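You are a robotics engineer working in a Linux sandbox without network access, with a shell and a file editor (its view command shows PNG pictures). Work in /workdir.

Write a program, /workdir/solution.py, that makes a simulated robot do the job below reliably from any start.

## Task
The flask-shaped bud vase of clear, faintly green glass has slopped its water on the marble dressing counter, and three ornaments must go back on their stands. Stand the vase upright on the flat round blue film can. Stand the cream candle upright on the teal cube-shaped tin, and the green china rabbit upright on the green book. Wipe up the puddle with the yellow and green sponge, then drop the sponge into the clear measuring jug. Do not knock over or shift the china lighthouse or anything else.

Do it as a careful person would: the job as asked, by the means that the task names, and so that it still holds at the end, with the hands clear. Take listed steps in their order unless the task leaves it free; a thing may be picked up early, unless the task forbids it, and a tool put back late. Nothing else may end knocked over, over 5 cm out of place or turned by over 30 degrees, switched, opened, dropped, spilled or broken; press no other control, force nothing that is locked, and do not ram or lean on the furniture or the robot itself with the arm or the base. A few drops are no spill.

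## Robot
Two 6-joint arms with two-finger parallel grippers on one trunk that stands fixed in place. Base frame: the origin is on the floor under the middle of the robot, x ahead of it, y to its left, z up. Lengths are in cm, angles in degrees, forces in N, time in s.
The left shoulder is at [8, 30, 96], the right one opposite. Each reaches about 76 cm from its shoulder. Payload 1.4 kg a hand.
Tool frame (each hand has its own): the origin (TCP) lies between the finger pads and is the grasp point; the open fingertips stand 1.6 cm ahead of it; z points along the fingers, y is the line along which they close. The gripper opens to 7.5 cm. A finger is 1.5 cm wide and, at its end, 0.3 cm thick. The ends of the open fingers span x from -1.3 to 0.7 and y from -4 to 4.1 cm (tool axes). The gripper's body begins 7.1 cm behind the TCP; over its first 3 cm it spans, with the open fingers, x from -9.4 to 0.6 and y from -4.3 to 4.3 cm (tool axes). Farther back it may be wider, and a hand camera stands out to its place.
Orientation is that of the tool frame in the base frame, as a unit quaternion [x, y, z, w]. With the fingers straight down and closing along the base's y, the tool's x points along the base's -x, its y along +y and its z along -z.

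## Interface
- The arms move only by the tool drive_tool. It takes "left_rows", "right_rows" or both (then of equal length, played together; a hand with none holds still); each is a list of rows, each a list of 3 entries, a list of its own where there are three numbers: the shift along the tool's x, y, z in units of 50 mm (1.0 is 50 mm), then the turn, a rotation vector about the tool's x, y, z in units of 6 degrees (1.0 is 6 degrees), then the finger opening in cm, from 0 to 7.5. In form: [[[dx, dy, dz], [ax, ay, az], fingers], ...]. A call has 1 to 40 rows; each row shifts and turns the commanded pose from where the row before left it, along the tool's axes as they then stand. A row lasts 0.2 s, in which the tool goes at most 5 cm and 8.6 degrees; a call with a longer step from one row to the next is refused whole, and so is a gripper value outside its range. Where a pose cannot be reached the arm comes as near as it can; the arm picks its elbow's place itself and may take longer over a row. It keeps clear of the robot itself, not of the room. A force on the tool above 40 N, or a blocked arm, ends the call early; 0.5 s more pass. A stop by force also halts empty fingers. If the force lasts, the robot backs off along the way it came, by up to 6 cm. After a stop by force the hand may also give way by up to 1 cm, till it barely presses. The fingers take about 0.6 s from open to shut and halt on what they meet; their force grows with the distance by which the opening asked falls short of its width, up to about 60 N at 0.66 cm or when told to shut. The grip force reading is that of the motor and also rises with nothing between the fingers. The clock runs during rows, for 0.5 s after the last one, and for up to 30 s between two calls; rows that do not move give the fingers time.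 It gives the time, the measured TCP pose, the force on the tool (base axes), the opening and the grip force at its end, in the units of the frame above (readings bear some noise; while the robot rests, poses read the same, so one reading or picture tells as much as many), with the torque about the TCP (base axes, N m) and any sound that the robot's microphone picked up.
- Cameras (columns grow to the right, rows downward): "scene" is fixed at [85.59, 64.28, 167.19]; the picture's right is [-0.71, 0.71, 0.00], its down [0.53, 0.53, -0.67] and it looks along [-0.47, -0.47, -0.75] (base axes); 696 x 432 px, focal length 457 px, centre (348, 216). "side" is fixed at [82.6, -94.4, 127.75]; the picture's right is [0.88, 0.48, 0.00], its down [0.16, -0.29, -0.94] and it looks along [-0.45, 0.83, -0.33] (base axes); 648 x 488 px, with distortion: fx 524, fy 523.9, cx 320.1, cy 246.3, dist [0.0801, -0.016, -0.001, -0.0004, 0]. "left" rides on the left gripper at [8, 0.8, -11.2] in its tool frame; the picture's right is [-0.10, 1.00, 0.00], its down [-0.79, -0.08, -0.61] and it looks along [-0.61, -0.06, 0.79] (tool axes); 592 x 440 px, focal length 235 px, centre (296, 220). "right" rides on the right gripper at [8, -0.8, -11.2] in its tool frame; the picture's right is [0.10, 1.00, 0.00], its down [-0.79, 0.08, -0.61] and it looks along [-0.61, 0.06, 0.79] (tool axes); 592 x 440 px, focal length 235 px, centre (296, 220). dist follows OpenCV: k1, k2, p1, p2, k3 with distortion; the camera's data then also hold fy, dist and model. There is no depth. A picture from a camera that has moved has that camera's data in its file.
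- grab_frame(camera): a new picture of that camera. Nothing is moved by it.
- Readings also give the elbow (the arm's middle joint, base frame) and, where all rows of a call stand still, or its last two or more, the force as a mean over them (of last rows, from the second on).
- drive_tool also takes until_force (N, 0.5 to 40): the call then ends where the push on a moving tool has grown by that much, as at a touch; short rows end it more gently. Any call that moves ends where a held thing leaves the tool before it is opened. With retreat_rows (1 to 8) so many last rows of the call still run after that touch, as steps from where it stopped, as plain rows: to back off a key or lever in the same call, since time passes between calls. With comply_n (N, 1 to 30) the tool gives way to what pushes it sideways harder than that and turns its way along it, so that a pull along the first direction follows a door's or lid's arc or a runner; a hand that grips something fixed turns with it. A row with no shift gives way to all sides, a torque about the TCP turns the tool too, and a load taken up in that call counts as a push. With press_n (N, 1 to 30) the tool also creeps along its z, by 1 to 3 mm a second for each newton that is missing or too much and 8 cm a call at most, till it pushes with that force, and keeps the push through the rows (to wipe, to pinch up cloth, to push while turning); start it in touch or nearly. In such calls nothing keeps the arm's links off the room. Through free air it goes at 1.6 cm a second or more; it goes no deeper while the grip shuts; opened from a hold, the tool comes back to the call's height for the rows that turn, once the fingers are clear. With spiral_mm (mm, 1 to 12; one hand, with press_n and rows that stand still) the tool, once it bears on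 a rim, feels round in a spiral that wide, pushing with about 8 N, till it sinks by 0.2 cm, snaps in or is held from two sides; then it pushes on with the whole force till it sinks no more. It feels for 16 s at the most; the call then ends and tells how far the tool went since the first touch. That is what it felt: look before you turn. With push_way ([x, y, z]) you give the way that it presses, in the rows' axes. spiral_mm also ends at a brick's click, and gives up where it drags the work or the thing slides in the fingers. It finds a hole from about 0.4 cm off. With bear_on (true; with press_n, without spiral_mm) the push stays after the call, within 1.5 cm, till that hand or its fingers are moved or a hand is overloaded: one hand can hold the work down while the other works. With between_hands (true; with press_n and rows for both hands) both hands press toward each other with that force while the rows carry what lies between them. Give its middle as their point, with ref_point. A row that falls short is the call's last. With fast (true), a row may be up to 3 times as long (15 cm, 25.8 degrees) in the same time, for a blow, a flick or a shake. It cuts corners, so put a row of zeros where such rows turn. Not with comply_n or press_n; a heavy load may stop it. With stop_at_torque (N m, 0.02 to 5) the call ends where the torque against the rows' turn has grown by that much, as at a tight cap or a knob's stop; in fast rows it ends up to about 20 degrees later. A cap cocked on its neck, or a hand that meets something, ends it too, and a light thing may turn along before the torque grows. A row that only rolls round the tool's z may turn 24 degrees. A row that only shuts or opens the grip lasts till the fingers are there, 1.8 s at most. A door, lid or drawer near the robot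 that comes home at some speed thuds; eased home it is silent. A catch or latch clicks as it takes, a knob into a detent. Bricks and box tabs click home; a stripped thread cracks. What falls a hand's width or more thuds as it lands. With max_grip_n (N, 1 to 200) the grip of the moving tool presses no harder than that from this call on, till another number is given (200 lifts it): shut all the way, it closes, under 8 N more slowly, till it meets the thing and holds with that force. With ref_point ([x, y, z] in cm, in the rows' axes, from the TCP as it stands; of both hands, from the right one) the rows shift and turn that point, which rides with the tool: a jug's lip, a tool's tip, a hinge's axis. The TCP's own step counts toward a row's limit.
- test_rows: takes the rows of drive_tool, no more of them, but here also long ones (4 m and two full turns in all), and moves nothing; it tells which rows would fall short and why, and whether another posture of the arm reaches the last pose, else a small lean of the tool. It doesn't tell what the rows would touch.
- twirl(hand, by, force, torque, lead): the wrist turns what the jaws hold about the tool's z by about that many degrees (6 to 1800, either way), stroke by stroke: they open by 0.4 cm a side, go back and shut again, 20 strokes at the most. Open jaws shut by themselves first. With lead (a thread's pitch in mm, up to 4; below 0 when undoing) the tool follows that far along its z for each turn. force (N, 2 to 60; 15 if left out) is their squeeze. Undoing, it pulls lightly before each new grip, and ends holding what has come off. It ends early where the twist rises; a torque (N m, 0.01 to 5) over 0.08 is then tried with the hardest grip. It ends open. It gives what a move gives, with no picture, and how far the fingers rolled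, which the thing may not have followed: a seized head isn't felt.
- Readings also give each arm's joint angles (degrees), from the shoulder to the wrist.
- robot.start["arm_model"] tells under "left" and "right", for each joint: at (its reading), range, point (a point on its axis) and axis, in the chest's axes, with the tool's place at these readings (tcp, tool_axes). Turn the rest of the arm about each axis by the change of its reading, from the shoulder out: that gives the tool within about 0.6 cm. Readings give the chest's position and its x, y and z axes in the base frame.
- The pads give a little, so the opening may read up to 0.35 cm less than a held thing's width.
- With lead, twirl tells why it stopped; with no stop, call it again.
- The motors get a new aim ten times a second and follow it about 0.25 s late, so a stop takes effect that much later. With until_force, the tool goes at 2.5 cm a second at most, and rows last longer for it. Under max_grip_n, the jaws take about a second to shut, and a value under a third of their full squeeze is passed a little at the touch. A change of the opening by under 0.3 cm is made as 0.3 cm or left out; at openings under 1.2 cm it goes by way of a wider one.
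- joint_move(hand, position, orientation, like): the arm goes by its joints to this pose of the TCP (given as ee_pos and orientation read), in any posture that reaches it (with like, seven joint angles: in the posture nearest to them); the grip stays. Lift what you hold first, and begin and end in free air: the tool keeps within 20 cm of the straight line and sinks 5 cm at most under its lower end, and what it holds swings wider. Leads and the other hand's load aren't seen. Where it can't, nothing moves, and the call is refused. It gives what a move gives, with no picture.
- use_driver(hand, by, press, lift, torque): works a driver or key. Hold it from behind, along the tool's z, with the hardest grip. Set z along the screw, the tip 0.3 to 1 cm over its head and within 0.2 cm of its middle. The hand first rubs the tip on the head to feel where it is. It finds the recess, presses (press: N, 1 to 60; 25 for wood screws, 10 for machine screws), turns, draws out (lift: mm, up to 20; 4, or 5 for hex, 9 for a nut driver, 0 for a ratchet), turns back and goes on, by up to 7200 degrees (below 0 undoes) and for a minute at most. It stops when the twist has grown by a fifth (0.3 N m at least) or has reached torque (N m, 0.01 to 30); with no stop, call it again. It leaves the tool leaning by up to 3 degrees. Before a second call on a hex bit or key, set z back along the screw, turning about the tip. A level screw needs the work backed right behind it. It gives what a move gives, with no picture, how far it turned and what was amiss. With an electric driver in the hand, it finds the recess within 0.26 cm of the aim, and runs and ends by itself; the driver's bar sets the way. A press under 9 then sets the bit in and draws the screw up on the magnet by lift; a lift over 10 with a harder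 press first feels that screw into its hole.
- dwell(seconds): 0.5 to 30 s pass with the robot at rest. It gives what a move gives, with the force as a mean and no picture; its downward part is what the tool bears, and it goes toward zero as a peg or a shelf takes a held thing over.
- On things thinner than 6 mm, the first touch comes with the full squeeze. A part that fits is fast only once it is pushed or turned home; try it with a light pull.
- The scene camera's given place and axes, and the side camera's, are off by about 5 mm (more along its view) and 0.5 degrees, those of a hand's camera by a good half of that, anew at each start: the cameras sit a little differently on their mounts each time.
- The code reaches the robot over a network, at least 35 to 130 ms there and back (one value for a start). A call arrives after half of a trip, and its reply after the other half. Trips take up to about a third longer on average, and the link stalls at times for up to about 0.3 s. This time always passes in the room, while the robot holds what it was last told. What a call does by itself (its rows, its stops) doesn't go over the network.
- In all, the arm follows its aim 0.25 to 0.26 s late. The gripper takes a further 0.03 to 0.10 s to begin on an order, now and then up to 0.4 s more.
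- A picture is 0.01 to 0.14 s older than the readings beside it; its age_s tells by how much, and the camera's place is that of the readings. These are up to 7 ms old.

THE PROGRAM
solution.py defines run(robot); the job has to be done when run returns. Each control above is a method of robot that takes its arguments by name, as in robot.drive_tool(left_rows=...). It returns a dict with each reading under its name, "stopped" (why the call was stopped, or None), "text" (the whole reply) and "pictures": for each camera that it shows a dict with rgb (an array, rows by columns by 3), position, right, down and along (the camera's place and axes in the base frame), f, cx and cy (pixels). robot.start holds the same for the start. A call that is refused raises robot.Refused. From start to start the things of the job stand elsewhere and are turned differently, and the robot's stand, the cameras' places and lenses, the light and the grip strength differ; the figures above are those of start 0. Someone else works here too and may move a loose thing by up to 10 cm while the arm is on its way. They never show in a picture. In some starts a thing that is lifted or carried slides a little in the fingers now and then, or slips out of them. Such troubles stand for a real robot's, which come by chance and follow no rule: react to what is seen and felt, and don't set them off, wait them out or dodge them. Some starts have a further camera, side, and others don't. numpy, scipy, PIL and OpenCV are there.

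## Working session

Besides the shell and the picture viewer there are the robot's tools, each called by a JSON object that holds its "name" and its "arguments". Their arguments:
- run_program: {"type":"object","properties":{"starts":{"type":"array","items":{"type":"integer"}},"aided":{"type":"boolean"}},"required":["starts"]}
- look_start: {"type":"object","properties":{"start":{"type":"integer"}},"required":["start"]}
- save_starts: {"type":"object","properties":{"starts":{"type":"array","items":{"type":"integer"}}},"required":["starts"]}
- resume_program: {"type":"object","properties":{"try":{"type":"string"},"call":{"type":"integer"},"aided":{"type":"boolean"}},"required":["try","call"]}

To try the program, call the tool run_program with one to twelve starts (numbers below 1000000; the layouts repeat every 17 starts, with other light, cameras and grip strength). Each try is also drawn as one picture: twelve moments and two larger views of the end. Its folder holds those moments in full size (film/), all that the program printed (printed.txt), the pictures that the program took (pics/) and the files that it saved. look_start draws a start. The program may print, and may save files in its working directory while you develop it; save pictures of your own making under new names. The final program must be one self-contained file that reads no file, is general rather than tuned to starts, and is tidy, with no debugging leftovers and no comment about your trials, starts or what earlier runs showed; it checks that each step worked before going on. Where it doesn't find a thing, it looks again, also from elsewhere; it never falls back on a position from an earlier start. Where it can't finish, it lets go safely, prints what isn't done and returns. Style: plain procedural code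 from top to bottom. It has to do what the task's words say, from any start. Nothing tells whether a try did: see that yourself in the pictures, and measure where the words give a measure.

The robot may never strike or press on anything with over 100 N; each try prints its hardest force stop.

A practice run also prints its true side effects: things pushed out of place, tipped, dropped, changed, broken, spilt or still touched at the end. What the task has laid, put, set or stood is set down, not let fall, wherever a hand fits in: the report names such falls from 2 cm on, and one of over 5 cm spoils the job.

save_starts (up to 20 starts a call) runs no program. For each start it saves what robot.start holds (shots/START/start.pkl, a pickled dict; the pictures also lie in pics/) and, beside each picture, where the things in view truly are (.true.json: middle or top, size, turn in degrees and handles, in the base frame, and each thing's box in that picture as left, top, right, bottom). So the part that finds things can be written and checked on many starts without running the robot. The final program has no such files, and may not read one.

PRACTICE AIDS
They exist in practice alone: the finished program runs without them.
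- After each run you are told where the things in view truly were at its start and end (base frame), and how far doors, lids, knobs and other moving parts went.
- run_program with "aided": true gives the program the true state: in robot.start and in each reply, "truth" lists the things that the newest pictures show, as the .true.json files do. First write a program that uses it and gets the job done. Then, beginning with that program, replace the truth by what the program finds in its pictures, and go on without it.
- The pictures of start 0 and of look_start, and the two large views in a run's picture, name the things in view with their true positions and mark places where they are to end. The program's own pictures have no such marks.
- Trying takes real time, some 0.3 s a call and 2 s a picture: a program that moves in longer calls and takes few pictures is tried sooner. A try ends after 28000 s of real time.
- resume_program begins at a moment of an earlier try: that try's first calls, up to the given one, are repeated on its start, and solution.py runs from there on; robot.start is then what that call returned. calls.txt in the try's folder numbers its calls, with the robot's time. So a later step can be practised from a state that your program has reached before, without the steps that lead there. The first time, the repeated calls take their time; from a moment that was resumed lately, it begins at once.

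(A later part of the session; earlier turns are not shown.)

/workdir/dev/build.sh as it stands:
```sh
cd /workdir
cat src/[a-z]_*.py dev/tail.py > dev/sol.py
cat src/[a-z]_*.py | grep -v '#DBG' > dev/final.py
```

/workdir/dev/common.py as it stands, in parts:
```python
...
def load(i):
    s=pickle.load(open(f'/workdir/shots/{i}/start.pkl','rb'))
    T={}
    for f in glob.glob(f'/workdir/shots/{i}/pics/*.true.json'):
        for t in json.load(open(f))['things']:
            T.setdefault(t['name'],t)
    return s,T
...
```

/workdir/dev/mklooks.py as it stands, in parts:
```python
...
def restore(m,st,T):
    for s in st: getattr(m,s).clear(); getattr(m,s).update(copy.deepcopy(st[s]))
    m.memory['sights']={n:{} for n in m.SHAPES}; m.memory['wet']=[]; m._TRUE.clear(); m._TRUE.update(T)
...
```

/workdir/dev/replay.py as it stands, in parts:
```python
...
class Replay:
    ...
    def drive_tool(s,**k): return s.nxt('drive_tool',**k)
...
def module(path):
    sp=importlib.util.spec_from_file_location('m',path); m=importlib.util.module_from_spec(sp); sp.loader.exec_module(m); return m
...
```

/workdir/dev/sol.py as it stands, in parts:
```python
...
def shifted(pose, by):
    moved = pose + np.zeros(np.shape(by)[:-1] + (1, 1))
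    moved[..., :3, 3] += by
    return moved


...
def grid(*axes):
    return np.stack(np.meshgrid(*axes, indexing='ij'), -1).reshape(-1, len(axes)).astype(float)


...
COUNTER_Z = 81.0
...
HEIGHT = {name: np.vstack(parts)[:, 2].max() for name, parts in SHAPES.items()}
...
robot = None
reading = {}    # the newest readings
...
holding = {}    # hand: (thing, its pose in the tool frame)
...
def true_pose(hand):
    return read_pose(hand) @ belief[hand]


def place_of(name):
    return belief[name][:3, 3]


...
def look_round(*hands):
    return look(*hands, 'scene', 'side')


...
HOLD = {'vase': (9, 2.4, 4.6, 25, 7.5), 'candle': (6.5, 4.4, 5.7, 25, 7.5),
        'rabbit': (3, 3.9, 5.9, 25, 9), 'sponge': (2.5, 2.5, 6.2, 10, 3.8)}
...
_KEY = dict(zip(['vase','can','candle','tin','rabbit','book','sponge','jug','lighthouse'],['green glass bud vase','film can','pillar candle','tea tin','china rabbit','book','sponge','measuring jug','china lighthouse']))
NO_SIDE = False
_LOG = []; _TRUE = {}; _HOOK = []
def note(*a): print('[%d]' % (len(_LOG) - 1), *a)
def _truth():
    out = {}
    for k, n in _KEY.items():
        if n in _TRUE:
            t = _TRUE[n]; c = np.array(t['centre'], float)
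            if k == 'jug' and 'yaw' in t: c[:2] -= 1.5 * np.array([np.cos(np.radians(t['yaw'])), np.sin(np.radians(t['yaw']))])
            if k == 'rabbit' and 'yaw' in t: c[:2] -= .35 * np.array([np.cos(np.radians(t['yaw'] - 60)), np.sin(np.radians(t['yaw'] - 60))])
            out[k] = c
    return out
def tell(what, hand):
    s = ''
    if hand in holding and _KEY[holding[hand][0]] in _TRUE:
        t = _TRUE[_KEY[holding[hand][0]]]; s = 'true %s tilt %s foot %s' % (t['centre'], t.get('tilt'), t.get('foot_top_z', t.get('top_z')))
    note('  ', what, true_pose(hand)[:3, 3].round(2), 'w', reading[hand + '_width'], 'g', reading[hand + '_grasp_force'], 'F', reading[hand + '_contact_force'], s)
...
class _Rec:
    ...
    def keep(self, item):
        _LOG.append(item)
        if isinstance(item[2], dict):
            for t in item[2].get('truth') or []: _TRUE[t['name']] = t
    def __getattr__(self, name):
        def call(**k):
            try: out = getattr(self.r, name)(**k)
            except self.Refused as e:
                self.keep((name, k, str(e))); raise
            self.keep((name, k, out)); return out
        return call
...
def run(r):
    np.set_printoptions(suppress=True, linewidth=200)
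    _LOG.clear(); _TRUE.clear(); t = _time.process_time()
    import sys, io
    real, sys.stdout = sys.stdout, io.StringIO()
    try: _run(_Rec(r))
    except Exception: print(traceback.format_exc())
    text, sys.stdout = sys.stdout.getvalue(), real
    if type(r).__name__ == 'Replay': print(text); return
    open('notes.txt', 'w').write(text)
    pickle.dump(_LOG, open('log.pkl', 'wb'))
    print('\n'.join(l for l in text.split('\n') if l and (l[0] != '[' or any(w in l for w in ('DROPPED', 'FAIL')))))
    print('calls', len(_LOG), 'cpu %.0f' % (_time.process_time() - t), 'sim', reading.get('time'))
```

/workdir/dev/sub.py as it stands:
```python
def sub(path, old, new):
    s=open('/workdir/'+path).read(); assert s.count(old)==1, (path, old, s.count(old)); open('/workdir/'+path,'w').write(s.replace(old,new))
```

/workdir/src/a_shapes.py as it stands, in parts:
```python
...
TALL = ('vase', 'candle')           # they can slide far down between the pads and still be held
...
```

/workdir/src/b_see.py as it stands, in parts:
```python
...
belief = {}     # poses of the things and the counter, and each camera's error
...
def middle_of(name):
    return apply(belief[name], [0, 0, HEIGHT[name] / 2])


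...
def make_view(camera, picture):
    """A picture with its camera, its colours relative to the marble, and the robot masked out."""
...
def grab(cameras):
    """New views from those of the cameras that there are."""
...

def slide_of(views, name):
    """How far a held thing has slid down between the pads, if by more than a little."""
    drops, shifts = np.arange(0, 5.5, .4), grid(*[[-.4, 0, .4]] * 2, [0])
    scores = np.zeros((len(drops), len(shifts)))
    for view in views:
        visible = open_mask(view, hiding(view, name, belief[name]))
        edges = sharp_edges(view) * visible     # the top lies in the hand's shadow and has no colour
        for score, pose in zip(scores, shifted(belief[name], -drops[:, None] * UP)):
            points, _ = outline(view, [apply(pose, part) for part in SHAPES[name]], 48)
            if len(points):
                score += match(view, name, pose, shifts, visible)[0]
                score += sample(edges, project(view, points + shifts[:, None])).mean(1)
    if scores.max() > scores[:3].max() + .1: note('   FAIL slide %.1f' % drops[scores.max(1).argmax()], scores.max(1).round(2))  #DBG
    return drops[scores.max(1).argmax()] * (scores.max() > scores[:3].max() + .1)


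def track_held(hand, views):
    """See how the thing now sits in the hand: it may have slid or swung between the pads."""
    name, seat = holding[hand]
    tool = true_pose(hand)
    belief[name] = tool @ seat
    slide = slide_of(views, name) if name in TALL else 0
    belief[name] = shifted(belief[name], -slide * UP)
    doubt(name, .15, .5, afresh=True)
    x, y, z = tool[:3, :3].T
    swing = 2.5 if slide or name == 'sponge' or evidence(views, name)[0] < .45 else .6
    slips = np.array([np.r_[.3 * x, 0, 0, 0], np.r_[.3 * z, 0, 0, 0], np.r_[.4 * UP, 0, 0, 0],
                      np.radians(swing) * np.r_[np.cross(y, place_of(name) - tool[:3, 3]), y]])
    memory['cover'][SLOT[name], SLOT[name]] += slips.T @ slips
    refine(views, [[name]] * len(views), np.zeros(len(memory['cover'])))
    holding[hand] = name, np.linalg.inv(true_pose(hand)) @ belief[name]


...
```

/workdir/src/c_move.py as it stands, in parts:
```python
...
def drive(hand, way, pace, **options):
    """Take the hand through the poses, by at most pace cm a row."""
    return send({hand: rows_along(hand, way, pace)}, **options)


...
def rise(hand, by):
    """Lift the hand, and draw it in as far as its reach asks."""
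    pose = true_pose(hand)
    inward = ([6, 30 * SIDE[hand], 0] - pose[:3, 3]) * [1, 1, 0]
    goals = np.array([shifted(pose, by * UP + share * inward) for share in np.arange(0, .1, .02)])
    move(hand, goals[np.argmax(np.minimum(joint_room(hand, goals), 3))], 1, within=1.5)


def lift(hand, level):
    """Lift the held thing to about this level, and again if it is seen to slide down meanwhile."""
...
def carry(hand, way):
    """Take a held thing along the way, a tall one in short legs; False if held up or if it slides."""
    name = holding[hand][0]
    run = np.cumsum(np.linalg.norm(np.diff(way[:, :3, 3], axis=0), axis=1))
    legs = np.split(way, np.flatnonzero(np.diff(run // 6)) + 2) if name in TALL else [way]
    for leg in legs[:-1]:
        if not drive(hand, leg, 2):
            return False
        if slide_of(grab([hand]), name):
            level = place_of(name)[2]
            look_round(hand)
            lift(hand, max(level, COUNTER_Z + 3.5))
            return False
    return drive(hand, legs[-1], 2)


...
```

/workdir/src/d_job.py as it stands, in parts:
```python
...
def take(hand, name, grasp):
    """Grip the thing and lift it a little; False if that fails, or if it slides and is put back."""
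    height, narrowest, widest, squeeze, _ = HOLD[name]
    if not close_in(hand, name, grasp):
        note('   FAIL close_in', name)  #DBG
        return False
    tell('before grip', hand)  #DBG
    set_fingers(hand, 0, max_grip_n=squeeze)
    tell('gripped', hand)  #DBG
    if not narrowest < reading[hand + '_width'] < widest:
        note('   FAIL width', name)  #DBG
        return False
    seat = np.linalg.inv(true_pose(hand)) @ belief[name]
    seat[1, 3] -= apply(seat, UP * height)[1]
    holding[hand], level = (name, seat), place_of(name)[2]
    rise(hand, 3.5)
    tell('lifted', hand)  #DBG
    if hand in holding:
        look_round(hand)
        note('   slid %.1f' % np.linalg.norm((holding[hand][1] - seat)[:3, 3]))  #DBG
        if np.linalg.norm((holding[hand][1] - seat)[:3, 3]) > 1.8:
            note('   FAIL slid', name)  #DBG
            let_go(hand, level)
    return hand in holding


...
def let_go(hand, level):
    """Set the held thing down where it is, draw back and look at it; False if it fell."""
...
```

```bash
cd /workdir/dev && cat > e1.py <<'E'
from sub import sub
sub('src/c_move.py','''    run = np.cumsum(np.linalg.norm(np.diff(way[:, :3, 3], axis=0), axis=1))
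    legs = np.split(way, np.flatnonzero(np.diff(run // 6)) + 2) if name in TALL else [way]
    for leg in legs[:-1]:
        if not drive(hand, leg, 2):
            return False
''','''    places = np.vstack([true_pose(hand)[:3, 3], way[:, :3, 3]])
    run = np.cumsum(np.linalg.norm(np.diff(places, axis=0), axis=1))
    legs = np.split(way, np.flatnonzero(np.diff(run // 6)) + 1) if name in TALL else [way]
    for leg in legs[:-1]:
        if not drive(hand, leg, 2) or hand not in holding:
            return False
''')
sub('src/d_job.py','''    """Grip the thing and lift it a little; False if that fails, or if it slides and is put back."""''','''    """Grip the thing and lift it a little; False if that fails."""''')
sub('src/d_job.py','''    holding[hand], level = (name, seat), place_of(name)[2]
    rise(hand, 3.5)
    tell('lifted', hand)  #DBG
    if hand in holding:
        look_round(hand)
        note('   slid %.1f' % np.linalg.norm((holding[hand][1] - seat)[:3, 3]))  #DBG
        if np.linalg.norm((holding[hand][1] - seat)[:3, 3]) > 1.8:
            note('   FAIL slid', name)  #DBG
            let_go(hand, level)
''','''    holding[hand] = name, seat
    lift(hand, place_of(name)[2] + 3.5)
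    tell('lifted', hand)  #DBG
''')
sub('dev/tail.py','''NO_SIDE = False
''','''NO_SIDE = False
SLIDE = False     # test: loosen the grip on a tall thing once, so that it slides down to the counter
_N = {}
def _loosen(r, k):
    for hand, (name, seat) in holding.items():
        if name in TALL and hand + '_rows' in k:
            _N[name] = _N.get(name, 0) + 1
            when = int(abs(robot.start['right_ee_pos'][0] * 100) + len(name)) % 3 + 1
            if _N[name] == when and place_of(name)[2] < COUNTER_Z + 4:
                w = reading[hand + '_width']; note('FAIL test slide', name, when)
                r.drive_tool(**{hand + '_rows': [[[0, 0, 0], [0, 0, 0], w + 1.0]] * 2})
                r.drive_tool(**{hand + '_rows': [[[0, 0, 0], [0, 0, 0], 0]] * 3})
''')
sub('dev/tail.py','''            self.keep((name, k, out)); return out''','''            if SLIDE and name == 'drive_tool' and type(self.r).__name__ != 'Replay': _loosen(self.r, k)
            self.keep((name, k, out)); return out''')
sub('dev/tail.py','''    _LOG.clear(); _TRUE.clear();''','''    _LOG.clear(); _TRUE.clear(); _N.clear();''')
E
PYTHONPATH=. python3 e1.py; sh build.sh; sed 's/^SLIDE = False/SLIDE = True/' sol.py > ../solution.py; python3 -c "import ast;ast.parse(open('../solution.py').read())"; cat summ.py | head -30
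```

```text
"""summ.py RUNPREFIX: the notable lines of each run's notes."""
import sys,glob,re
for d in sorted(glob.glob(f'/workdir/runs/{sys.argv[1]}*'),key=lambda s:int(s.split('start')[1])):
    print('==',d.split('/')[-1])
    try: L=open(d+'/notes.txt').read().split('\n')
    except FileNotFoundError: continue
    out=[]
    for l in L:
        m=re.search(r'follow (\w+) was (\S+)/(\S+) new (\S+)',l)
        if m and float(m[4])<=max(.3,float(m[2])+.2) and float(m[2])>.2: continue
        if any(w in l for w in ('FAIL','DROPPED','stopped','abort','follow','locate','water left','in jug','PLAN','puddle')) or l[:1]!='[':
            out.append(re.sub(r'\s+',' ',l).replace('heading ','h').replace('tilt ','t').replace('cost ','c').replace('stopped: stopped in ','').replace('; the commanded pose is now the measured one','')[:110])
    print(' | '.join(o for o in out if o))
```

{"name": "run_program", "arguments": {"starts": [155642,611207,260015,63], "aided": true}}

```text
start 155642: the program ran to its end; ended at 288 s after 225 calls; force stops 0; side effects: none; picture: runs/023_start155642/film.png
truly, at the start (base frame, cm): green glass bud vase middle [54.4, -12.8, 87.5], turned 109.0 degrees; film can middle [53.9, 9.9, 82.0], turned 178.0 degrees; pillar candle middle [40.9, -9.8, 86.0], turned -97.0 degrees; tea tin middle [52.9, -30.4, 85.0], turned 170.0 degrees; china rabbit middle [40.2, -26.8, 86.0], turned -159.0 degrees; book middle [48.4, -49.6, 82.3], turned 48.0 degrees; sponge middle [41.6, 24.3, 82.7]; measuring jug middle [42.2, 48.4, 88.3], turned 144.0 degrees; china lighthouse middle [56.2, -3.2, 87.3], turned 168.0 degrees; penlight battery middle [67.0, 29.8, 82.1], turned 0.0 degrees; penlight battery middle [67.0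, 33.8, 82.1], turned 0.0 degrees; battery tray middle [67.0, 36.0, 81.6], turned -90.0 degrees; penlight battery middle [67.0, 37.8, 82.1], turned 0.0 degrees; penlight battery middle [67.0, 41.8, 82.1], turned 0.0 degrees; certificate card middle [66.0, 15.0, 81.2], turned -86.0 degrees; certificate card middle [66.0, 15.0, 81.1], turned -90.0 degrees
truly, at the end (base frame, cm): green glass bud vase middle [54.7, 10.8, 89.4], turned 131.0 degrees; film can middle [53.9, 9.9, 82.0], turned 177.0 degrees; pillar candle middle [53.0, -30.4, 94.0], turned -93.0 degrees; tea tin middle [52.9, -30.4, 85.0], turned 170.0 degrees; china rabbit middle [48.2, -49.7, 88.5], turned -159.0 degrees; book middle [48.4, -49.6, 82.3], turned 48.0 degrees; sponge middle [44.1, 47.5, 86.2]; measuring jug middle [42.2, 48.4, 88.3], turned 144.0 degrees; china lighthouse middle [56.2, -3.2, 87.3], turned 168.0 degrees
truly, parts that move: photo scanner scan key slides from 0 (shut) to 4 (open) mm: -0 at the start, -0 to -0 on the way, -0 at the end; photo scanner lamp carriage slides from 0 (shut) to 230 (open) mm: 0 at the start, 0 to 0 on the way, 0 at the end; keepsakes top drawer slides from 0 (shut) to 360 (open) mm: 0 at the start, 0 to 0 on the way, 0 at the end; photo scanner lid turns from 0 (shut) to 100 (open) degrees: -0 at the start, -0 to -0 on the way, -0 at the end; hair dryer switch turns from 0 (shut) to 100 (open) degrees: 0 at the start, 0 to 0 on the way, 0 at the end; packing top drawer slides from 0 (shut) to 360 (open) mm: 0 at the start, 0 to 0 on the way, 0 at the end; moisture meter power key slides from 0 (shut) to 4 (open) mm: -0 at the start, -0 to -0 on the way, -0 at the end
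[20] FAIL test slide vase 1
[74] FAIL test slide candle 3
[76]    FAIL slide 5.2 [0.34 0.31 0.21 0.33 0.58 0.64 0.83 0.9  1.   0.96 0.93 0.97 0.99 1.03]
[79]    FAIL slide 3.2 [0.7  0.8  0.77 0.88 1.28 1.5  1.8  1.98 2.11 2.04 2.01 1.79 1.69 1.68]
All done.
calls 222 cpu 90 sim 286.1

start 611207: the program ran to its end; ended at 361 s after 278 calls; force stops 0; side effects: none; picture: runs/023_start611207/film.png
truly, at the start (base frame, cm): green glass bud vase middle [46.8, -3.2, 87.5], turned 150.0 degrees; film can middle [60.0, 17.0, 82.0], turned 0.0 degrees; pillar candle middle [41.6, -14.2, 86.0], turned 8.0 degrees; tea tin middle [60.8, -20.3, 85.0], turned 82.0 degrees; china rabbit middle [49.9, -21.6, 86.0], turned -101.0 degrees; book middle [51.0, -50.7, 82.3], turned -73.0 degrees; sponge middle [46.2, 31.1, 82.7]; measuring jug middle [48.4, 48.5, 88.3], turned 75.0 degrees; china lighthouse middle [57.7, -7.2, 87.3], turned -90.0 degrees; photo scanner scan key middle [70.0, -21.0, 86.4], slid to -0.0 (shut 0.0, open 0.4); mounted photo middle [70.5, -36.0, 81.1], turned -93.0 degrees; penlight battery middle [72.0, 29.8, 82.1], turned 0.0 degrees; penlight battery middle [72.0, 33.8, 82.1], turned 0.0 degrees; battery tray middle [72.0, 36.0, 81.6], turned -90.0 degrees; penlight battery middle [72.0, 37.8, 82.1], turned 0.0 degrees; penlight battery middle [72.0, 41.8, 82.1], turned 0.0 degrees
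truly, at the end (base frame, cm): green glass bud vase middle [60.4, 16.6, 89.4], turned 164.0 degrees; film can middle [60.0, 17.0, 82.0], turned 0.0 degrees; pillar candle middle [61.4, -20.1, 94.0], turned 22.0 degrees; tea tin middle [60.8, -20.3, 85.0], turned 82.0 degrees; china rabbit middle [49.9, -51.2, 88.5], turned -101.0 degrees; book middle [51.0, -50.7, 82.3], turned -73.0 degrees; sponge middle [48.2, 47.1, 85.9]; measuring jug middle [48.4, 48.5, 88.3], turned 75.0 degrees; china lighthouse middle [57.7, -7.2, 87.3], turned -90.0 degrees
truly, parts that move: photo scanner scan key slides from 0 (shut) to 4 (open) mm: -0 at the start, -0 to -0 on the way, -0 at the end; keepsakes top drawer slides from 0 (shut) to 360 (open) mm: 0 at the start, 0 to 0 on the way, 0 at the end; photo scanner lamp carriage slides from 0 (shut) to 230 (open) mm: 0 at the start, 0 to 0 on the way, 0 at the end; photo scanner lid turns from 0 (shut) to 100 (open) degrees: -0 at the start, -0 to -0 on the way, -0 at the end; moisture meter power key slides from 0 (shut) to 4 (open) mm: -0 at the start, -0 to -0 on the way, -0 at the end; packing top drawer slides from 0 (shut) to 360 (open) mm: 0 at the start, 0 to 0 on the way, 0 at the end
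[20] FAIL test slide vase 1
[25]    FAIL slide 2.0 [0.92 0.94 1.15 1.49 1.71 1.86 1.8  1.41 1.26 1.06 0.88 0.74 0.71 0.58]
[74] FAIL test slide candle 3
[75]    DROPPED candle [ 46.7 -13.8  87. ]
[154]    DROPPED rabbit [ 50.9 -22.6  84.9]
All done.
calls 275 cpu 104 sim 358.9

start 260015: the program ran to its end; ended at 471 s after 291 calls; force stops 0; side effects: green glass tipped; green glass was dropped, not set down; green glass bud vase was let fall 7 cm into its place; picture: runs/023_start260015/film.png
truly, at the start (base frame, cm): green glass bud vase middle [55.5, -2.7, 87.5], turned 150.0 degrees; film can middle [55.0, 12.0, 82.0], turned 0.0 degrees; pillar candle middle [44.4, -14.3, 86.0], turned -180.0 degrees; tea tin middle [53.9, -28.8, 85.0], turned -175.0 degrees; china rabbit middle [38.6, -26.2, 86.0], turned -32.0 degrees; book middle [46.7, -47.0, 82.3], turned 122.0 degrees; sponge middle [40.9, 20.4, 82.7]; measuring jug middle [50.8, 41.3, 88.3], turned 162.0 degrees; china lighthouse middle [53.1, -18.7, 87.3], turned 111.0 degrees; penny coin middle [48.0, 59.0, 81.5], turned -78.0 degrees; photo scanner scan key middle [65.0, -26.0, 86.4], slid to -0.0 (shut 0.0, open 0.4); penlight battery middle [67.0, 28.8, 82.1], turned 0.0 degrees; mounted photo middle [65.5, -41.0, 81.1], turned -93.0 degrees; penlight battery middle [67.0, 32.8, 82.1], turned 0.0 degrees; battery tray middle [67.0, 31.0, 81.6], turned -90.0 degrees; nickel coin middle [52.6, 59.2, 81.5], turned 8.0 degrees
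truly, at the end (base frame, cm): green glass bud vase middle [62.1, -2.2, 86.2], turned 169.0 degrees; film can middle [55.0, 12.0, 82.0], turned 0.0 degrees; pillar candle middle [54.4, -28.8, 94.0], turned -179.0 degrees; tea tin middle [53.9, -28.8, 85.0], turned -175.0 degrees; china rabbit middle [47.0, -47.0, 88.5], turned -30.0 degrees; book middle [46.7, -47.0, 82.3], turned 122.0 degrees; sponge middle [51.7, 41.3, 86.2]; measuring jug middle [50.8, 41.3, 88.3], turned 162.0 degrees; china lighthouse middle [53.1, -18.7, 87.3], turned 111.0 degrees; penny coin middle [48.0, 59.0, 81.5], turned -78.0 degrees; photo scanner scan key middle [65.0, -26.0, 86.4], slid to -0.0 (shut 0.0, open 0.4)
truly, parts that move: photo scanner scan key slides from 0 (shut) to 4 (open) mm: -0 at the start, -0 to -0 on the way, -0 at the end; photo scanner lamp carriage slides from 0 (shut) to 230 (open) mm: 0 at the start, 0 to 0 on the way, 0 at the end; keepsakes top drawer slides from 0 (shut) to 360 (open) mm: 0 at the start, 0 to 0 on the way, 0 at the end; photo scanner lid turns from 0 (shut) to 100 (open) degrees: -0 at the start, -0 to -0 on the way, -0 at the end; seal embosser lever turns from 0 (shut) to 44 (open) degrees: -0 at the start, -0 to -0 on the way, -0 at the end; moisture meter power key slides from 0 (shut) to 4 (open) mm: -0 at the start, -0 to -0 on the way, -0 at the end; packing top drawer slides from 0 (shut) to 360 (open) mm: 0 at the start, 0 to 0 on the way, 0 at the end
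[26] FAIL test slide vase 3
[28]    FAIL slide 3.2 [ 0.11  0.15  0.16  0.12 -0.    0.05  0.09  0.27  0.35  0.29  0.21  0.27  0.17  0.18]
[31]    FAIL slide 3.2 [-0.41 -0.3  -0.3  -0.38 -0.49 -0.4  -0.39 -0.28 -0.18 -0.23 -0.31 -0.2  -0.35 -0.29]
[32]    DROPPED vase [59.7 -0.7 87.3]
[87]    FAIL slide 2.4 [1.02 1.27 1.43 1.61 1.79 1.88 1.92 1.78 1.76 1.66 1.55 1.38 1.31 1.17]
[87] FAIL test slide candle 2
[91]    FAIL slide 2.8 [1.13 1.19 1.41 1.52 1.71 1.99 2.06 2.08 2.05 2.   1.99 1.92 1.86 1.82]
[92]    DROPPED candle [ 43.6 -14.7  85.1]
Not done: the vase is not seen on the can
calls 288 cpu 148 sim 468.0

start 63: the program ran to its end; ended at 312 s after 244 calls; force stops 0; side effects: none; picture: runs/023_start63/film.png
truly, at the start (base frame, cm): green glass bud vase middle [47.2, 3.1, 87.5], turned -52.0 degrees; film can middle [60.0, 22.0, 82.0], turned 0.0 degrees; pillar candle middle [42.1, -11.9, 86.0], turned 178.0 degrees; tea tin middle [59.6, -15.7, 85.0], turned -76.0 degrees; china rabbit middle [46.2, -19.1, 86.0], turned 88.0 degrees; book middle [52.2, -42.1, 82.3], turned -88.0 degrees; sponge middle [48.2, 28.7, 82.7]; measuring jug middle [48.3, 56.1, 88.3], turned 169.0 degrees; china lighthouse middle [61.3, 1.3, 87.3], turned -165.0 degrees; mounted photo middle [70.5, -31.0, 81.1], turned -93.0 degrees; photo scanner scan key middle [70.0, -16.0, 86.4], slid to -0.0 (shut 0.0, open 0.4); penlight battery middle [72.0, 34.8, 82.1], turned 0.0 degrees; certificate card middle [71.0, 20.0, 81.2], turned -86.0 degrees; certificate card middle [71.0, 20.0, 81.1], turned -90.0 degrees; penlight battery middle [72.0, 38.8, 82.1], turned 0.0 degrees; battery tray middle [72.0, 41.0, 81.6], turned -90.0 degrees
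truly, at the end (base frame, cm): green glass bud vase middle [60.6, 22.2, 89.4], turned -53.0 degrees; film can middle [60.0, 22.0, 82.0], turned 0.0 degrees; pillar candle middle [59.9, -15.7, 94.0], turned 133.0 degrees; tea tin middle [59.6, -15.7, 85.0], turned -76.0 degrees; china rabbit middle [52.1, -42.8, 88.5], turned 88.0 degrees; book middle [52.2, -42.1, 82.3], turned -88.0 degrees; sponge middle [49.7, 55.2, 86.2]; measuring jug middle [48.3, 56.1, 88.3], turned 169.0 degrees; china lighthouse middle [61.3, 1.3, 87.3], turned -165.0 degrees
truly, parts that move: photo scanner scan key slides from 0 (shut) to 4 (open) mm: -0 at the start, -0 to -0 on the way, -0 at the end; keepsakes top drawer slides from 0 (shut) to 360 (open) mm: 0 at the start, 0 to 0 on the way, 0 at the end; photo scanner lamp carriage slides from 0 (shut) to 230 (open) mm: 0 at the start, 0 to 0 on the way, 0 at the end; photo scanner lid turns from 0 (shut) to 100 (open) degrees: -0 at the start, -0 to -0 on the way, -0 at the end; hair dryer switch turns from 0 (shut) to 100 (open) degrees: 0 at the start, 0 to 0 on the way, 0 at the end; moisture meter power key slides from 0 (shut) to 4 (open) mm: -0 at the start, -0 to -0 on the way, -0 at the end; packing top drawer slides from 0 (shut) to 360 (open) mm: 0 at the start, 0 to 0 on the way, 0 at the end; keepsakes second drawer slides from 0 (shut) to 360 (open) mm: 0 at the start, 0 to 0 on the way, 0 at the end
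[27] FAIL test slide vase 3
[29]    FAIL slide 3.2 [0.39 0.41 0.59 0.57 0.55 0.77 0.76 0.83 0.87 0.76 0.73 0.71 0.64 0.5 ]
[32]    FAIL slide 3.2 [0.67 0.84 1.15 1.33 1.43 1.84 1.92 2.08 2.09 1.96 1.8  1.7  1.46 1.17]
[73]    FAIL close_in candle
[93] FAIL test slide candle 2
[97]    FAIL slide 4.4 [1.05 1.36 1.44 1.69 1.89 2.04 2.17 2.29 2.41 2.45 2.53 2.63 2.52 2.23]
All done.
calls 241 cpu 99 sim 309.3
```

```bash
cd /workdir && awk -F'[][]' '$2>=18 && $2<=36' runs/023_start260015/notes.txt | cut -c1-230; echo ...; awk -F'[][]' '$2>=80 && $2<=96' runs/023_start260015/notes.txt | cut -c1-200; cd dev; python3 - <<'E'
import pickle,numpy as np
log=pickle.load(open('/workdir/runs/023_start260015/log.pkl','rb')); rd={}
for k,(n,a,r) in enumerate(log[:96]):
    if isinstance(r,dict):
        rd.update(r)
        if 18<=k<=35 or 82<=k<=95:
            nm='green glass bud vase' if k<50 else 'pillar candle'
            t=[t for t in r.get('truth') or [] if t['name']==nm]; h='left' if rd['left_width']<7 else 'right'
            print(k,n[:5],a.get('camera',''),len(a.get(h+'_rows',[])) or '',rd[h+'_ee_pos'],rd[h+'_width'],rd[h+'_grasp_force'],(t[0]['centre'],t[0].get('tilt')) if t else '',(r.get('stopped') or '')[:50])
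E
```

```text
[18]   look le  tin:1.0 vase:0.9 cand:0.9 ligh:0.7 | [-0.1 -0.3 -0.3] [ 0.7 -1.5  2.2]
[18]    entry 3 [ 0.08 -0.01 -3.76]
[20]   look le  tin:0.9 vase:0.8 ligh:0.7 | [-0.1 -0.3 -0.3] [ 0.7 -1.4  2.3]
[20]    entry 4 [-0.2   0.07 -0.  ]
[20]    before grip [55.64 -2.63 89.79] w 7.49 g 0.1 F [-6.6, 3.9, -0.3] 
[21]    gripped [55.89 -2.81 90.13] w 3.59 g 20.5 F [-3.0, 0.3, 1.4] 
[26]   look lescsi  book:1.0 can:0.8 tin:0.9 spon:0.8 rabb:0.6 vase:0.7[,0.3,-0.1,-0.1] cand:0.9 ligh:0.8 jug:0.8 | [ 0.  -0.3 -0.2] [ 0.9 -1.4  2.3] lean 2
[26]    lifted [55.61 -2.63 92.55] w 3.55 g 20.5 F [-5.1, 2.3, -4.0] true [55.2, -2.5, 90.0] tilt 1 foot [83.4, 96.6]
[26]    way left [55.2 11.9 95. ] worst 0.7
[26] FAIL test slide vase 3
[28]    FAIL slide 3.2 [ 0.11  0.15  0.16  0.12 -0.    0.05  0.09  0.27  0.35  0.29  0.21  0.27  0.17  0.18]
[31]    follow can was 0.50/1.76 new 0.48 [ 0.  -0.1  0. ]
[31]    FAIL slide 3.2 [-0.41 -0.3  -0.3  -0.38 -0.49 -0.4  -0.39 -0.28 -0.18 -0.23 -0.31 -0.2  -0.35 -0.29]
[31]   look lescsi  book:1.0 can:0.7 tin:0.9 spon:0.8 rabb:0.6 vase:0.2[-4.1,2.4,1.9] cand:0.9 ligh:0.7 jug:0.8 | [ 0.1 -0.1 -0.6] [ 0.9 -1.2  2.4] lean 11
[32]    DROPPED vase [59.7 -0.7 87.3]
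[32]    over [ 55.96   1.81 101.14] w 0.0 g 45.8 F [-4.2, 2.5, -3.7] 
[33]    way left [ 25.7  32.  106.5] worst 0.5
...
[81]   look ri  book:1.0 tin:0.9 rabb:0.7 vase:-0.1[-3.4,1.9,1.3] cand:0.8 NO-vase | [ 0.2 -0.6  0.2] [ 1.6  1.4 -2.1]
[81]    entry 4 [-0.33  0.01  0.1 ]
[82]    before grip [ 43.87 -14.2   87.12] w 7.49 g 0.1 F [1.5, 0.6, 0.8] 
[83]    gripped [ 43.74 -14.21  86.8 ] w 5.07 g 21.4 F [2.3, -0.7, 1.4] 
[87]    follow vase was -0.04/2.58 new -0.08 [ 0.   0.3 -0. ]
[87]    FAIL slide 2.4 [1.02 1.27 1.43 1.61 1.79 1.88 1.92 1.78 1.76 1.66 1.55 1.38 1.31 1.17]
[87]   look riscsi  book:1.0 can:0.8 tin:0.9 spon:0.8 rabb:0.7 vase:-0.0[-3.6,1.7,1.3] cand:0.7[,0.,,0.1,-0.3] ligh:0.7 jug:0.8 NO-vase | [ 0.2 -0.7  0.3] [ 1.9  1.4 -1.9] lean 5
[87] FAIL test slide candle 2
[91]    follow vase was -0.03/2.45 new -0.10 [ 0.1  0.4 -0. ]
[91]    FAIL slide 2.8 [1.13 1.19 1.41 1.52 1.71 1.99 2.06 2.08 2.05 2.   1.99 1.92 1.86 1.82]
[91]   look riscsi  book:1.0 can:0.8 tin:0.9 spon:0.8 rabb:0.7 vase:-0.0[-3.6,1.7,1.3] cand:0.6[,0.2,0.1,-0.1] ligh:0.6 jug:0.8 NO-vase | [ 0.2 -0.7  0.2] [ 2.   1.5 -1.9] lean 2
[92]    stopped: stopped in row 4 (right hand): the held thing left the tool; the commanded pose is now the measured one
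[92]    DROPPED candle [ 43.6 -14.7  85.1]
[92]    lifted [ 43.49 -14.46  96.11] w 2.22 g 0.1 F [-0.4, -0.1, 0.6] 
[93]    way right [ 26.  -32.7 105.7] worst 0.5
18 grab_ left  [25.87, -31.97, 106.27] 7.49 0.0 ([55.5, -2.7, 87.5], 0) 
19 drive   [25.86, -31.97, 106.26] 7.49 0.0 ([55.5, -2.7, 87.5], 0) 
20 grab_ left  [25.86, -31.97, 106.26] 7.49 0.0 ([55.5, -2.7, 87.5], 0) 
21 drive  3 [56.14, -2.61, 89.85] 3.59 20.5 ([55.5, -2.7, 87.6], 0) 
22 drive  4 [55.58, -2.2, 90.97] 3.55 20.3 ([54.8, -2.2, 88.6], 3) 
23 drive  3 [55.9, -2.45, 92.43] 3.55 20.5 ([55.2, -2.5, 90.0], 1) 
24 grab_ left  [55.9, -2.45, 92.43] 3.55 20.5 ([55.2, -2.5, 90.0], 1) 
25 grab_ scene  [55.9, -2.45, 92.43] 3.55 20.5 ([55.2, -2.5, 90.0], 1) 
26 grab_ side  [55.9, -2.45, 92.43] 3.55 20.5 ([55.2, -2.5, 90.0], 1) 
27 drive  7 [56.18, 1.79, 95.39] 3.55 20.6 ([55.6, 1.7, 93.0], 1) 
28 grab_ left  [56.18, 1.79, 95.39] 3.55 20.6 ([62.1, -2.2, 86.2], 64) 
29 grab_ left  [56.18, 1.79, 95.39] 3.55 20.6 ([62.1, -2.2, 86.2], 64) 
30 grab_ scene  [56.18, 1.79, 95.39] 3.55 20.6 ([62.1, -2.2, 86.2], 64) 
31 grab_ side  [56.18, 1.79, 95.39] 3.55 20.6 ([62.1, -2.2, 86.2], 64) 
32 drive  5 [56.44, 1.66, 100.85] 0.0 45.8 ([62.1, -2.2, 86.2], 64) 
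33 drive   [25.87, -31.98, 106.17] 7.49 0.1 ([62.1, -2.2, 86.2], 64) 
34 drive   [25.87, -31.98, 106.17] 7.49 0.0 ([62.1, -2.2, 86.2], 64) 
35 grab_ left  [25.87, -31.98, 106.17] 7.49 0.0 ([62.1, -2.2, 86.2], 64) 
82 drive  1 [44.15, -13.64, 87.45] 7.49 0.1 ([44.4, -14.3, 86.0], 0) 
83 drive  3 [44.02, -13.65, 87.13] 5.07 21.4 ([44.3, -14.4, 86.0], 0) 
84 drive  4 [43.48, -13.96, 89.5] 5.11 23.0 ([43.4, -14.7, 86.5], 4) 
85 grab_ right  [43.48, -13.96, 89.5] 5.11 23.0 ([43.4, -14.7, 86.5], 4) 
86 grab_ scene  [43.48, -13.96, 89.5] 5.11 23.0 ([43.4, -14.7, 86.5], 4) 
87 grab_ side  [43.48, -13.96, 89.5] 5.11 23.0 ([43.4, -14.7, 86.5], 4) 
88 drive  4 [43.45, -13.94, 92.41] 5.11 21.9 ([43.3, -14.7, 89.3], 5) 
89 grab_ right  [43.45, -13.94, 92.41] 5.11 21.9 ([43.0, -14.8, 86.2], 4) 
90 grab_ scene  [43.45, -13.94, 92.41] 5.11 21.9 ([43.0, -14.8, 86.2], 4) 
91 grab_ side  [43.45, -13.94, 92.41] 5.11 21.9 ([43.0, -14.8, 86.2], 4) 
92 drive  4 [43.77, -13.87, 96.4] 2.22 0.1 ([43.2, -15.0, 86.0], 0) stopped in row 4 (right hand): the held thing left
93 drive  3 [43.76, -13.83, 96.41] 7.49 0.0 ([43.2, -15.0, 86.0], 0) 
94 drive  16 [26.23, -31.98, 105.64] 7.49 0.1 ([43.2, -15.0, 86.0], 0) 
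95 grab_ right  [26.23, -31.98, 105.64] 7.49 0.1 ([43.2, -15.0, 86.0], 0) 
```

```bash
cd /workdir/dev && cat > e1.py <<'E'
from sub import sub
sub('src/b_see.py','''def slide_of(views, name):
    """How far a held thing has slid down between the pads, if by more than a little."""
    drops, shifts = np.arange(0, 5.5, .4), grid(*[[-.4, 0, .4]] * 2, [0])
    scores''','''def slide_of(views, hand):
    """How much lower than believed the held thing hangs between the pads, if by more than a little."""
    name, seat = holding[hand]
    gripped, drops = np.linalg.inv(seat)[2, 3], np.arange(-12, 14) * .4
    possible = (drops > HOLD[name][0] - gripped) & (drops < HEIGHT[name] + 1.2 - gripped)
    drops = drops[possible & (drops < place_of(name)[2] - COUNTER_Z + .6) | (np.abs(drops) < 1)]
    shifts = grid(*[[-.4, 0, .4]] * 2, [0])
    scores''')
sub('src/b_see.py','''    if scores.max() > scores[:3].max() + .1: note('   FAIL slide %.1f' % drops[scores.max(1).argmax()], scores.max(1).round(2))  #DBG
    return drops[scores.max(1).argmax()] * (scores.max() > scores[:3].max() + .1)''','''    scores = scores.max(1) + .1 * (np.abs(drops) < 1)
    drop = drops[scores.argmax()]
    if abs(drop) > 1: note('   FAIL slide %.1f' % drop, scores.round(2))  #DBG
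    return drop if abs(drop) > 1 else 0''')
sub('src/b_see.py','''slide_of(views, name) if''','''slide_of(views, hand) if''')
sub('src/c_move.py','''slide_of(grab([hand]), name)''','''slide_of(grab([hand]), hand)''')
sub('dev/tail.py','''def _loosen(r, k):''','''def _loosen(r, k, out):''')
sub('dev/tail.py','''_loosen(self.r, k)''','''_loosen(self.r, k, out)''')
sub('dev/tail.py','''place_of(name)[2] < COUNTER_Z + 4:''','''out[hand + '_ee_pos'][2] - np.linalg.inv(seat)[2, 3] < COUNTER_Z + 3.6:''')
E
PYTHONPATH=. python3 e1.py; sh build.sh
cat > t_slide3.py <<'E'
"""slide_of on held.pkl: as is, and with the believed seat 2.5 cm too high / too low"""
from mklooks import *
R=[r for r in pickle.load(open('held.pkl','rb')) if r['name'] in('vase','candle')]; m=module('/workdir/dev/sol.py'); m.note=lambda *a:None
def test(i):
    r=R[i]; out=[]
    for up in (0,2.5,-2.5):
        restore(m,r['st'],{}); name,hand=r['name'],r['hand']; e=m.middle_of(name)[2]-r['true'][2]
        m.belief[name]=m.shifted(m.belief[name],up*m.UP); m.holding[hand]=name,np.linalg.inv(m.true_pose(hand))@m.belief[name]
        V=[m.make_view(c,r['pics'][c]) for c in (hand,'scene')]
        out+=[e+up-m.slide_of(V[:n],hand) for n in (1,2)]
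    return r['id'],name,out
if __name__=='__main__':
    with Pool(2) as p: S=p.map(test,range(len(R)))
    print(len(S))
    for s in S:
        if np.abs(s[2]).max()>1.1: print(s[0],s[1],np.round(s[2],1))
E
time python3 t_slide3.py
```

```text
115
012_63:71 candle [-0.  -0.  -0.7 -0.7 -2.5 -0.5]
012_64:28 vase [-0.2 -0.2  2.3  2.3 -0.7 -0.7]
012_65:39 vase [-0.  -0.  -0.7  2.5 -0.5 -0.5]
012_66:39 vase [-0.1 -0.1 -0.4 -0.4 -2.6 -0.6]
012_67:30 vase [ 0.1  0.1 -0.2  2.6 -0.4 -0.4]
012_68:29 vase [ 0.   0.   2.5 -0.7 -0.9 -0.9]
012_68:33 vase [-0.2 -0.2  2.3  2.3 -0.7 -0.7]
012_68:74 candle [-0.2 -0.2 -1.3 -0.9 -1.1 -0.7]
012_69:32 vase [-0.  -0.   2.5  2.5 -0.5 -0.5]
016_100005:76 candle [ 0.1  0.1  2.6 -0.6 -2.4 -0.4]
016_100005:80 candle [-0.1 -0.1 -1.2 -0.8 -2.6 -0.6]
016_100005:154 vase [-2.  -2.   0.5  0.5 -2.1 -2.1]
016_130003:34 vase [-0.4 -0.4  2.1  2.1 -0.5 -0.5]
016_170007:68 candle [-0.7 -0.7 -0.6 -0.6 -1.2 -0.8]
016_180008:24 vase [-0.1 -0.1  2.4 -0.8 -0.6 -0.6]
016_180008:28 vase [-0.  -0.   2.5 -0.7 -0.5 -0.5]
016_180008:61 candle [ 0.   0.  -0.7 -0.7 -2.5 -2.5]
016_180008:65 candle [ 0.   0.  -0.7 -0.7 -2.5 -2.5]
016_230012:23 vase [-0.1 -0.1  2.4 -0.8 -0.6 -0.6]
016_230012:26 vase [-0.2 -0.2  2.3  2.3 -0.7 -0.7]
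016_260015:32 vase [-0.2 -0.2  2.3  2.3 -0.7 -0.7]
016_260015:68 candle [-0.  -0.  -0.7 -0.7 -2.5 -0.5]
016_270016:35 vase [ 0.1  0.1 -1.8 -0.2 -2.4 -2.4]
016_270016:39 vase [ 1.1  1.1  3.6  3.6 -1.4 -1.4]
016_270016:84 candle [-0.1 -0.1 -1.2 -1.2 -2.6 -2.6]
016_270016:88 candle [-0.  -0.  -1.1 -1.1 -2.5 -1.3]
016_310019:62 candle [-0.1 -0.1 -1.2 -1.2 -1.  -0.6]
016_310019:65 candle [-0.3 -0.3 -1.  -0.6 -1.2 -0.8]
016_320020:35 vase [-0.1 -0.1  2.4 -1.2 -1.  -0.6]
016_320020:67 candle [-0.1 -0.1 -0.8 -0.8 -2.6 -1. ]
016_320020:71 candle [-0.1 -0.1 -0.8 -0.8 -1.  -2.6]
016_350023:93 candle [ 0.1  0.1 -2.2 -0.6 -2.4 -0.4]
016_420029:89 candle [ 0.1  0.1 -0.2 -0.6 -2.4 -2.4]
016_480035:25 vase [-0.2 -0.2  2.3 -0.5 -0.7 -0.7]
016_480035:29 vase [ 0.6  0.6  3.1  3.1 -1.9 -1.9]
017_100005:34 vase [-0.2 -0.2  2.3 -0.5 -0.3 -0.3]
017_100005:71 candle [-0.  -0.  -1.5 -1.5 -2.5 -2.5]
017_100005:75 candle [ 0.3  0.3 -1.2 -0.4 -2.2 -1. ]
017_160006:59 candle [-0.  -0.  -1.1 -0.7 -1.3 -0.9]
017_170007:31 vase [ 0.1  0.1  2.6  2.6 -0.4 -0.4]
017_170007:68 candle [-0.6 -0.6 -0.9 -0.5 -1.1 -0.7]
017_260015:30 vase [-0.  -0.  -0.3 -0.3 -2.5 -0.5]
017_260015:34 vase [-0.2 -0.2  2.3  2.3 -0.7 -0.7]
017_260015:73 candle [-0.3 -0.3 -1.4 -1.  -0.8 -0.8]
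017_270016:41 vase [-0.2 -0.2  2.3  2.3 -2.7 -0.3]
017_270016:44 vase [ 0.3  0.3  2.8  2.8 -2.2 -2.2]
017_290018:26 vase [-0.1 -0.1  2.4 -0.8 -1.  -1. ]
017_290018:30 vase [-0.2 -0.2  2.3  2.3 -2.7 -2.7]
017_320020:30 vase [-0.1 -0.1 -0.4 -0.4 -1.  -1.4]
017_320020:63 candle [ 0.   0.  -2.7 -2.7 -2.5 -2.5]
real	0m49.039s
user	1m31.683s
sys	0m3.470s
```

```bash
cd /workdir/dev && cat > e1.py <<'E'
from sub import sub
sub('src/b_see.py','''(drops > HOLD[name][0] - gripped)''','''(drops > HOLD[name][0] - 1.5 - gripped)''')
E
PYTHONPATH=. python3 e1.py; sh build.sh; python3 t_slide3.py | awk '{printf "%s; ", $0}' | sed 's/  */ /g'
```

```text
115; 012_63:71 candle [-0. -0. -0.7 -0.3 -2.5 -0.1]; 012_68:74 candle [-0.2 -0.2 -1.3 -0.1 -1.1 -0.3]; 016_100005:76 candle [ 0.1 0.1 0.6 -0.2 -2.4 0.4]; 016_100005:154 vase [-2. -2. 0.5 0.5 -0.5 -0.5]; 016_130003:34 vase [-0.4 -0.4 2.1 -0.3 -0.1 -0.1]; 016_180008:61 candle [ 0. 0. -0.7 -0.3 -2.5 -2.5]; 016_270016:39 vase [ 1.1 1.1 3.6 3.6 -1.4 -1.4]; 016_270016:88 candle [-0. -0. -1.1 -0.3 -0.9 -0.1]; 016_420029:89 candle [ 0.1 0.1 0.2 -0.6 -0. -2.4]; 016_480035:25 vase [-0.2 -0.2 2.3 -0.1 -0.3 -0.3]; 017_100005:71 candle [-0. -0. -1.5 -1.5 -2.5 -2.5]; 017_100005:75 candle [ 0.3 0.3 0.8 -0. -2.2 -1. ]; 017_160006:59 candle [-0. -0. -1.1 -0.3 -1.3 -0.1]; 017_170007:68 candle [-0.6 -0.6 -0.9 -0.5 -1.1 -0.7]; 017_260015:34 vase [-0.2 -0.2 2.3 0.3 0.1 -0.3]; 017_260015:73 candle [-0.3 -0.3 -1.4 -0.6 -0.8 -0.8]; 017_270016:44 vase [ 0.3 0.3 2.8 2.8 -0.2 -0.2]; 017_320020:63 candle [ 0. 0. 0.5 -2.7 -2.5 -2.5]; 
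```

```bash
cd /workdir && cp dev/final.py dev/final_v2.py && cp dev/final_v2.py solution.py && mkdir -p src_v2 && cp src/*.py src_v2/ && python3 -m pyflakes solution.py 2>&1 | head; grep -c "note(\|tell(\|DBG" solution.py; wc -l solution.py
```

```text
python3.13: No module named pyflakes
0
1582 solution.py
```

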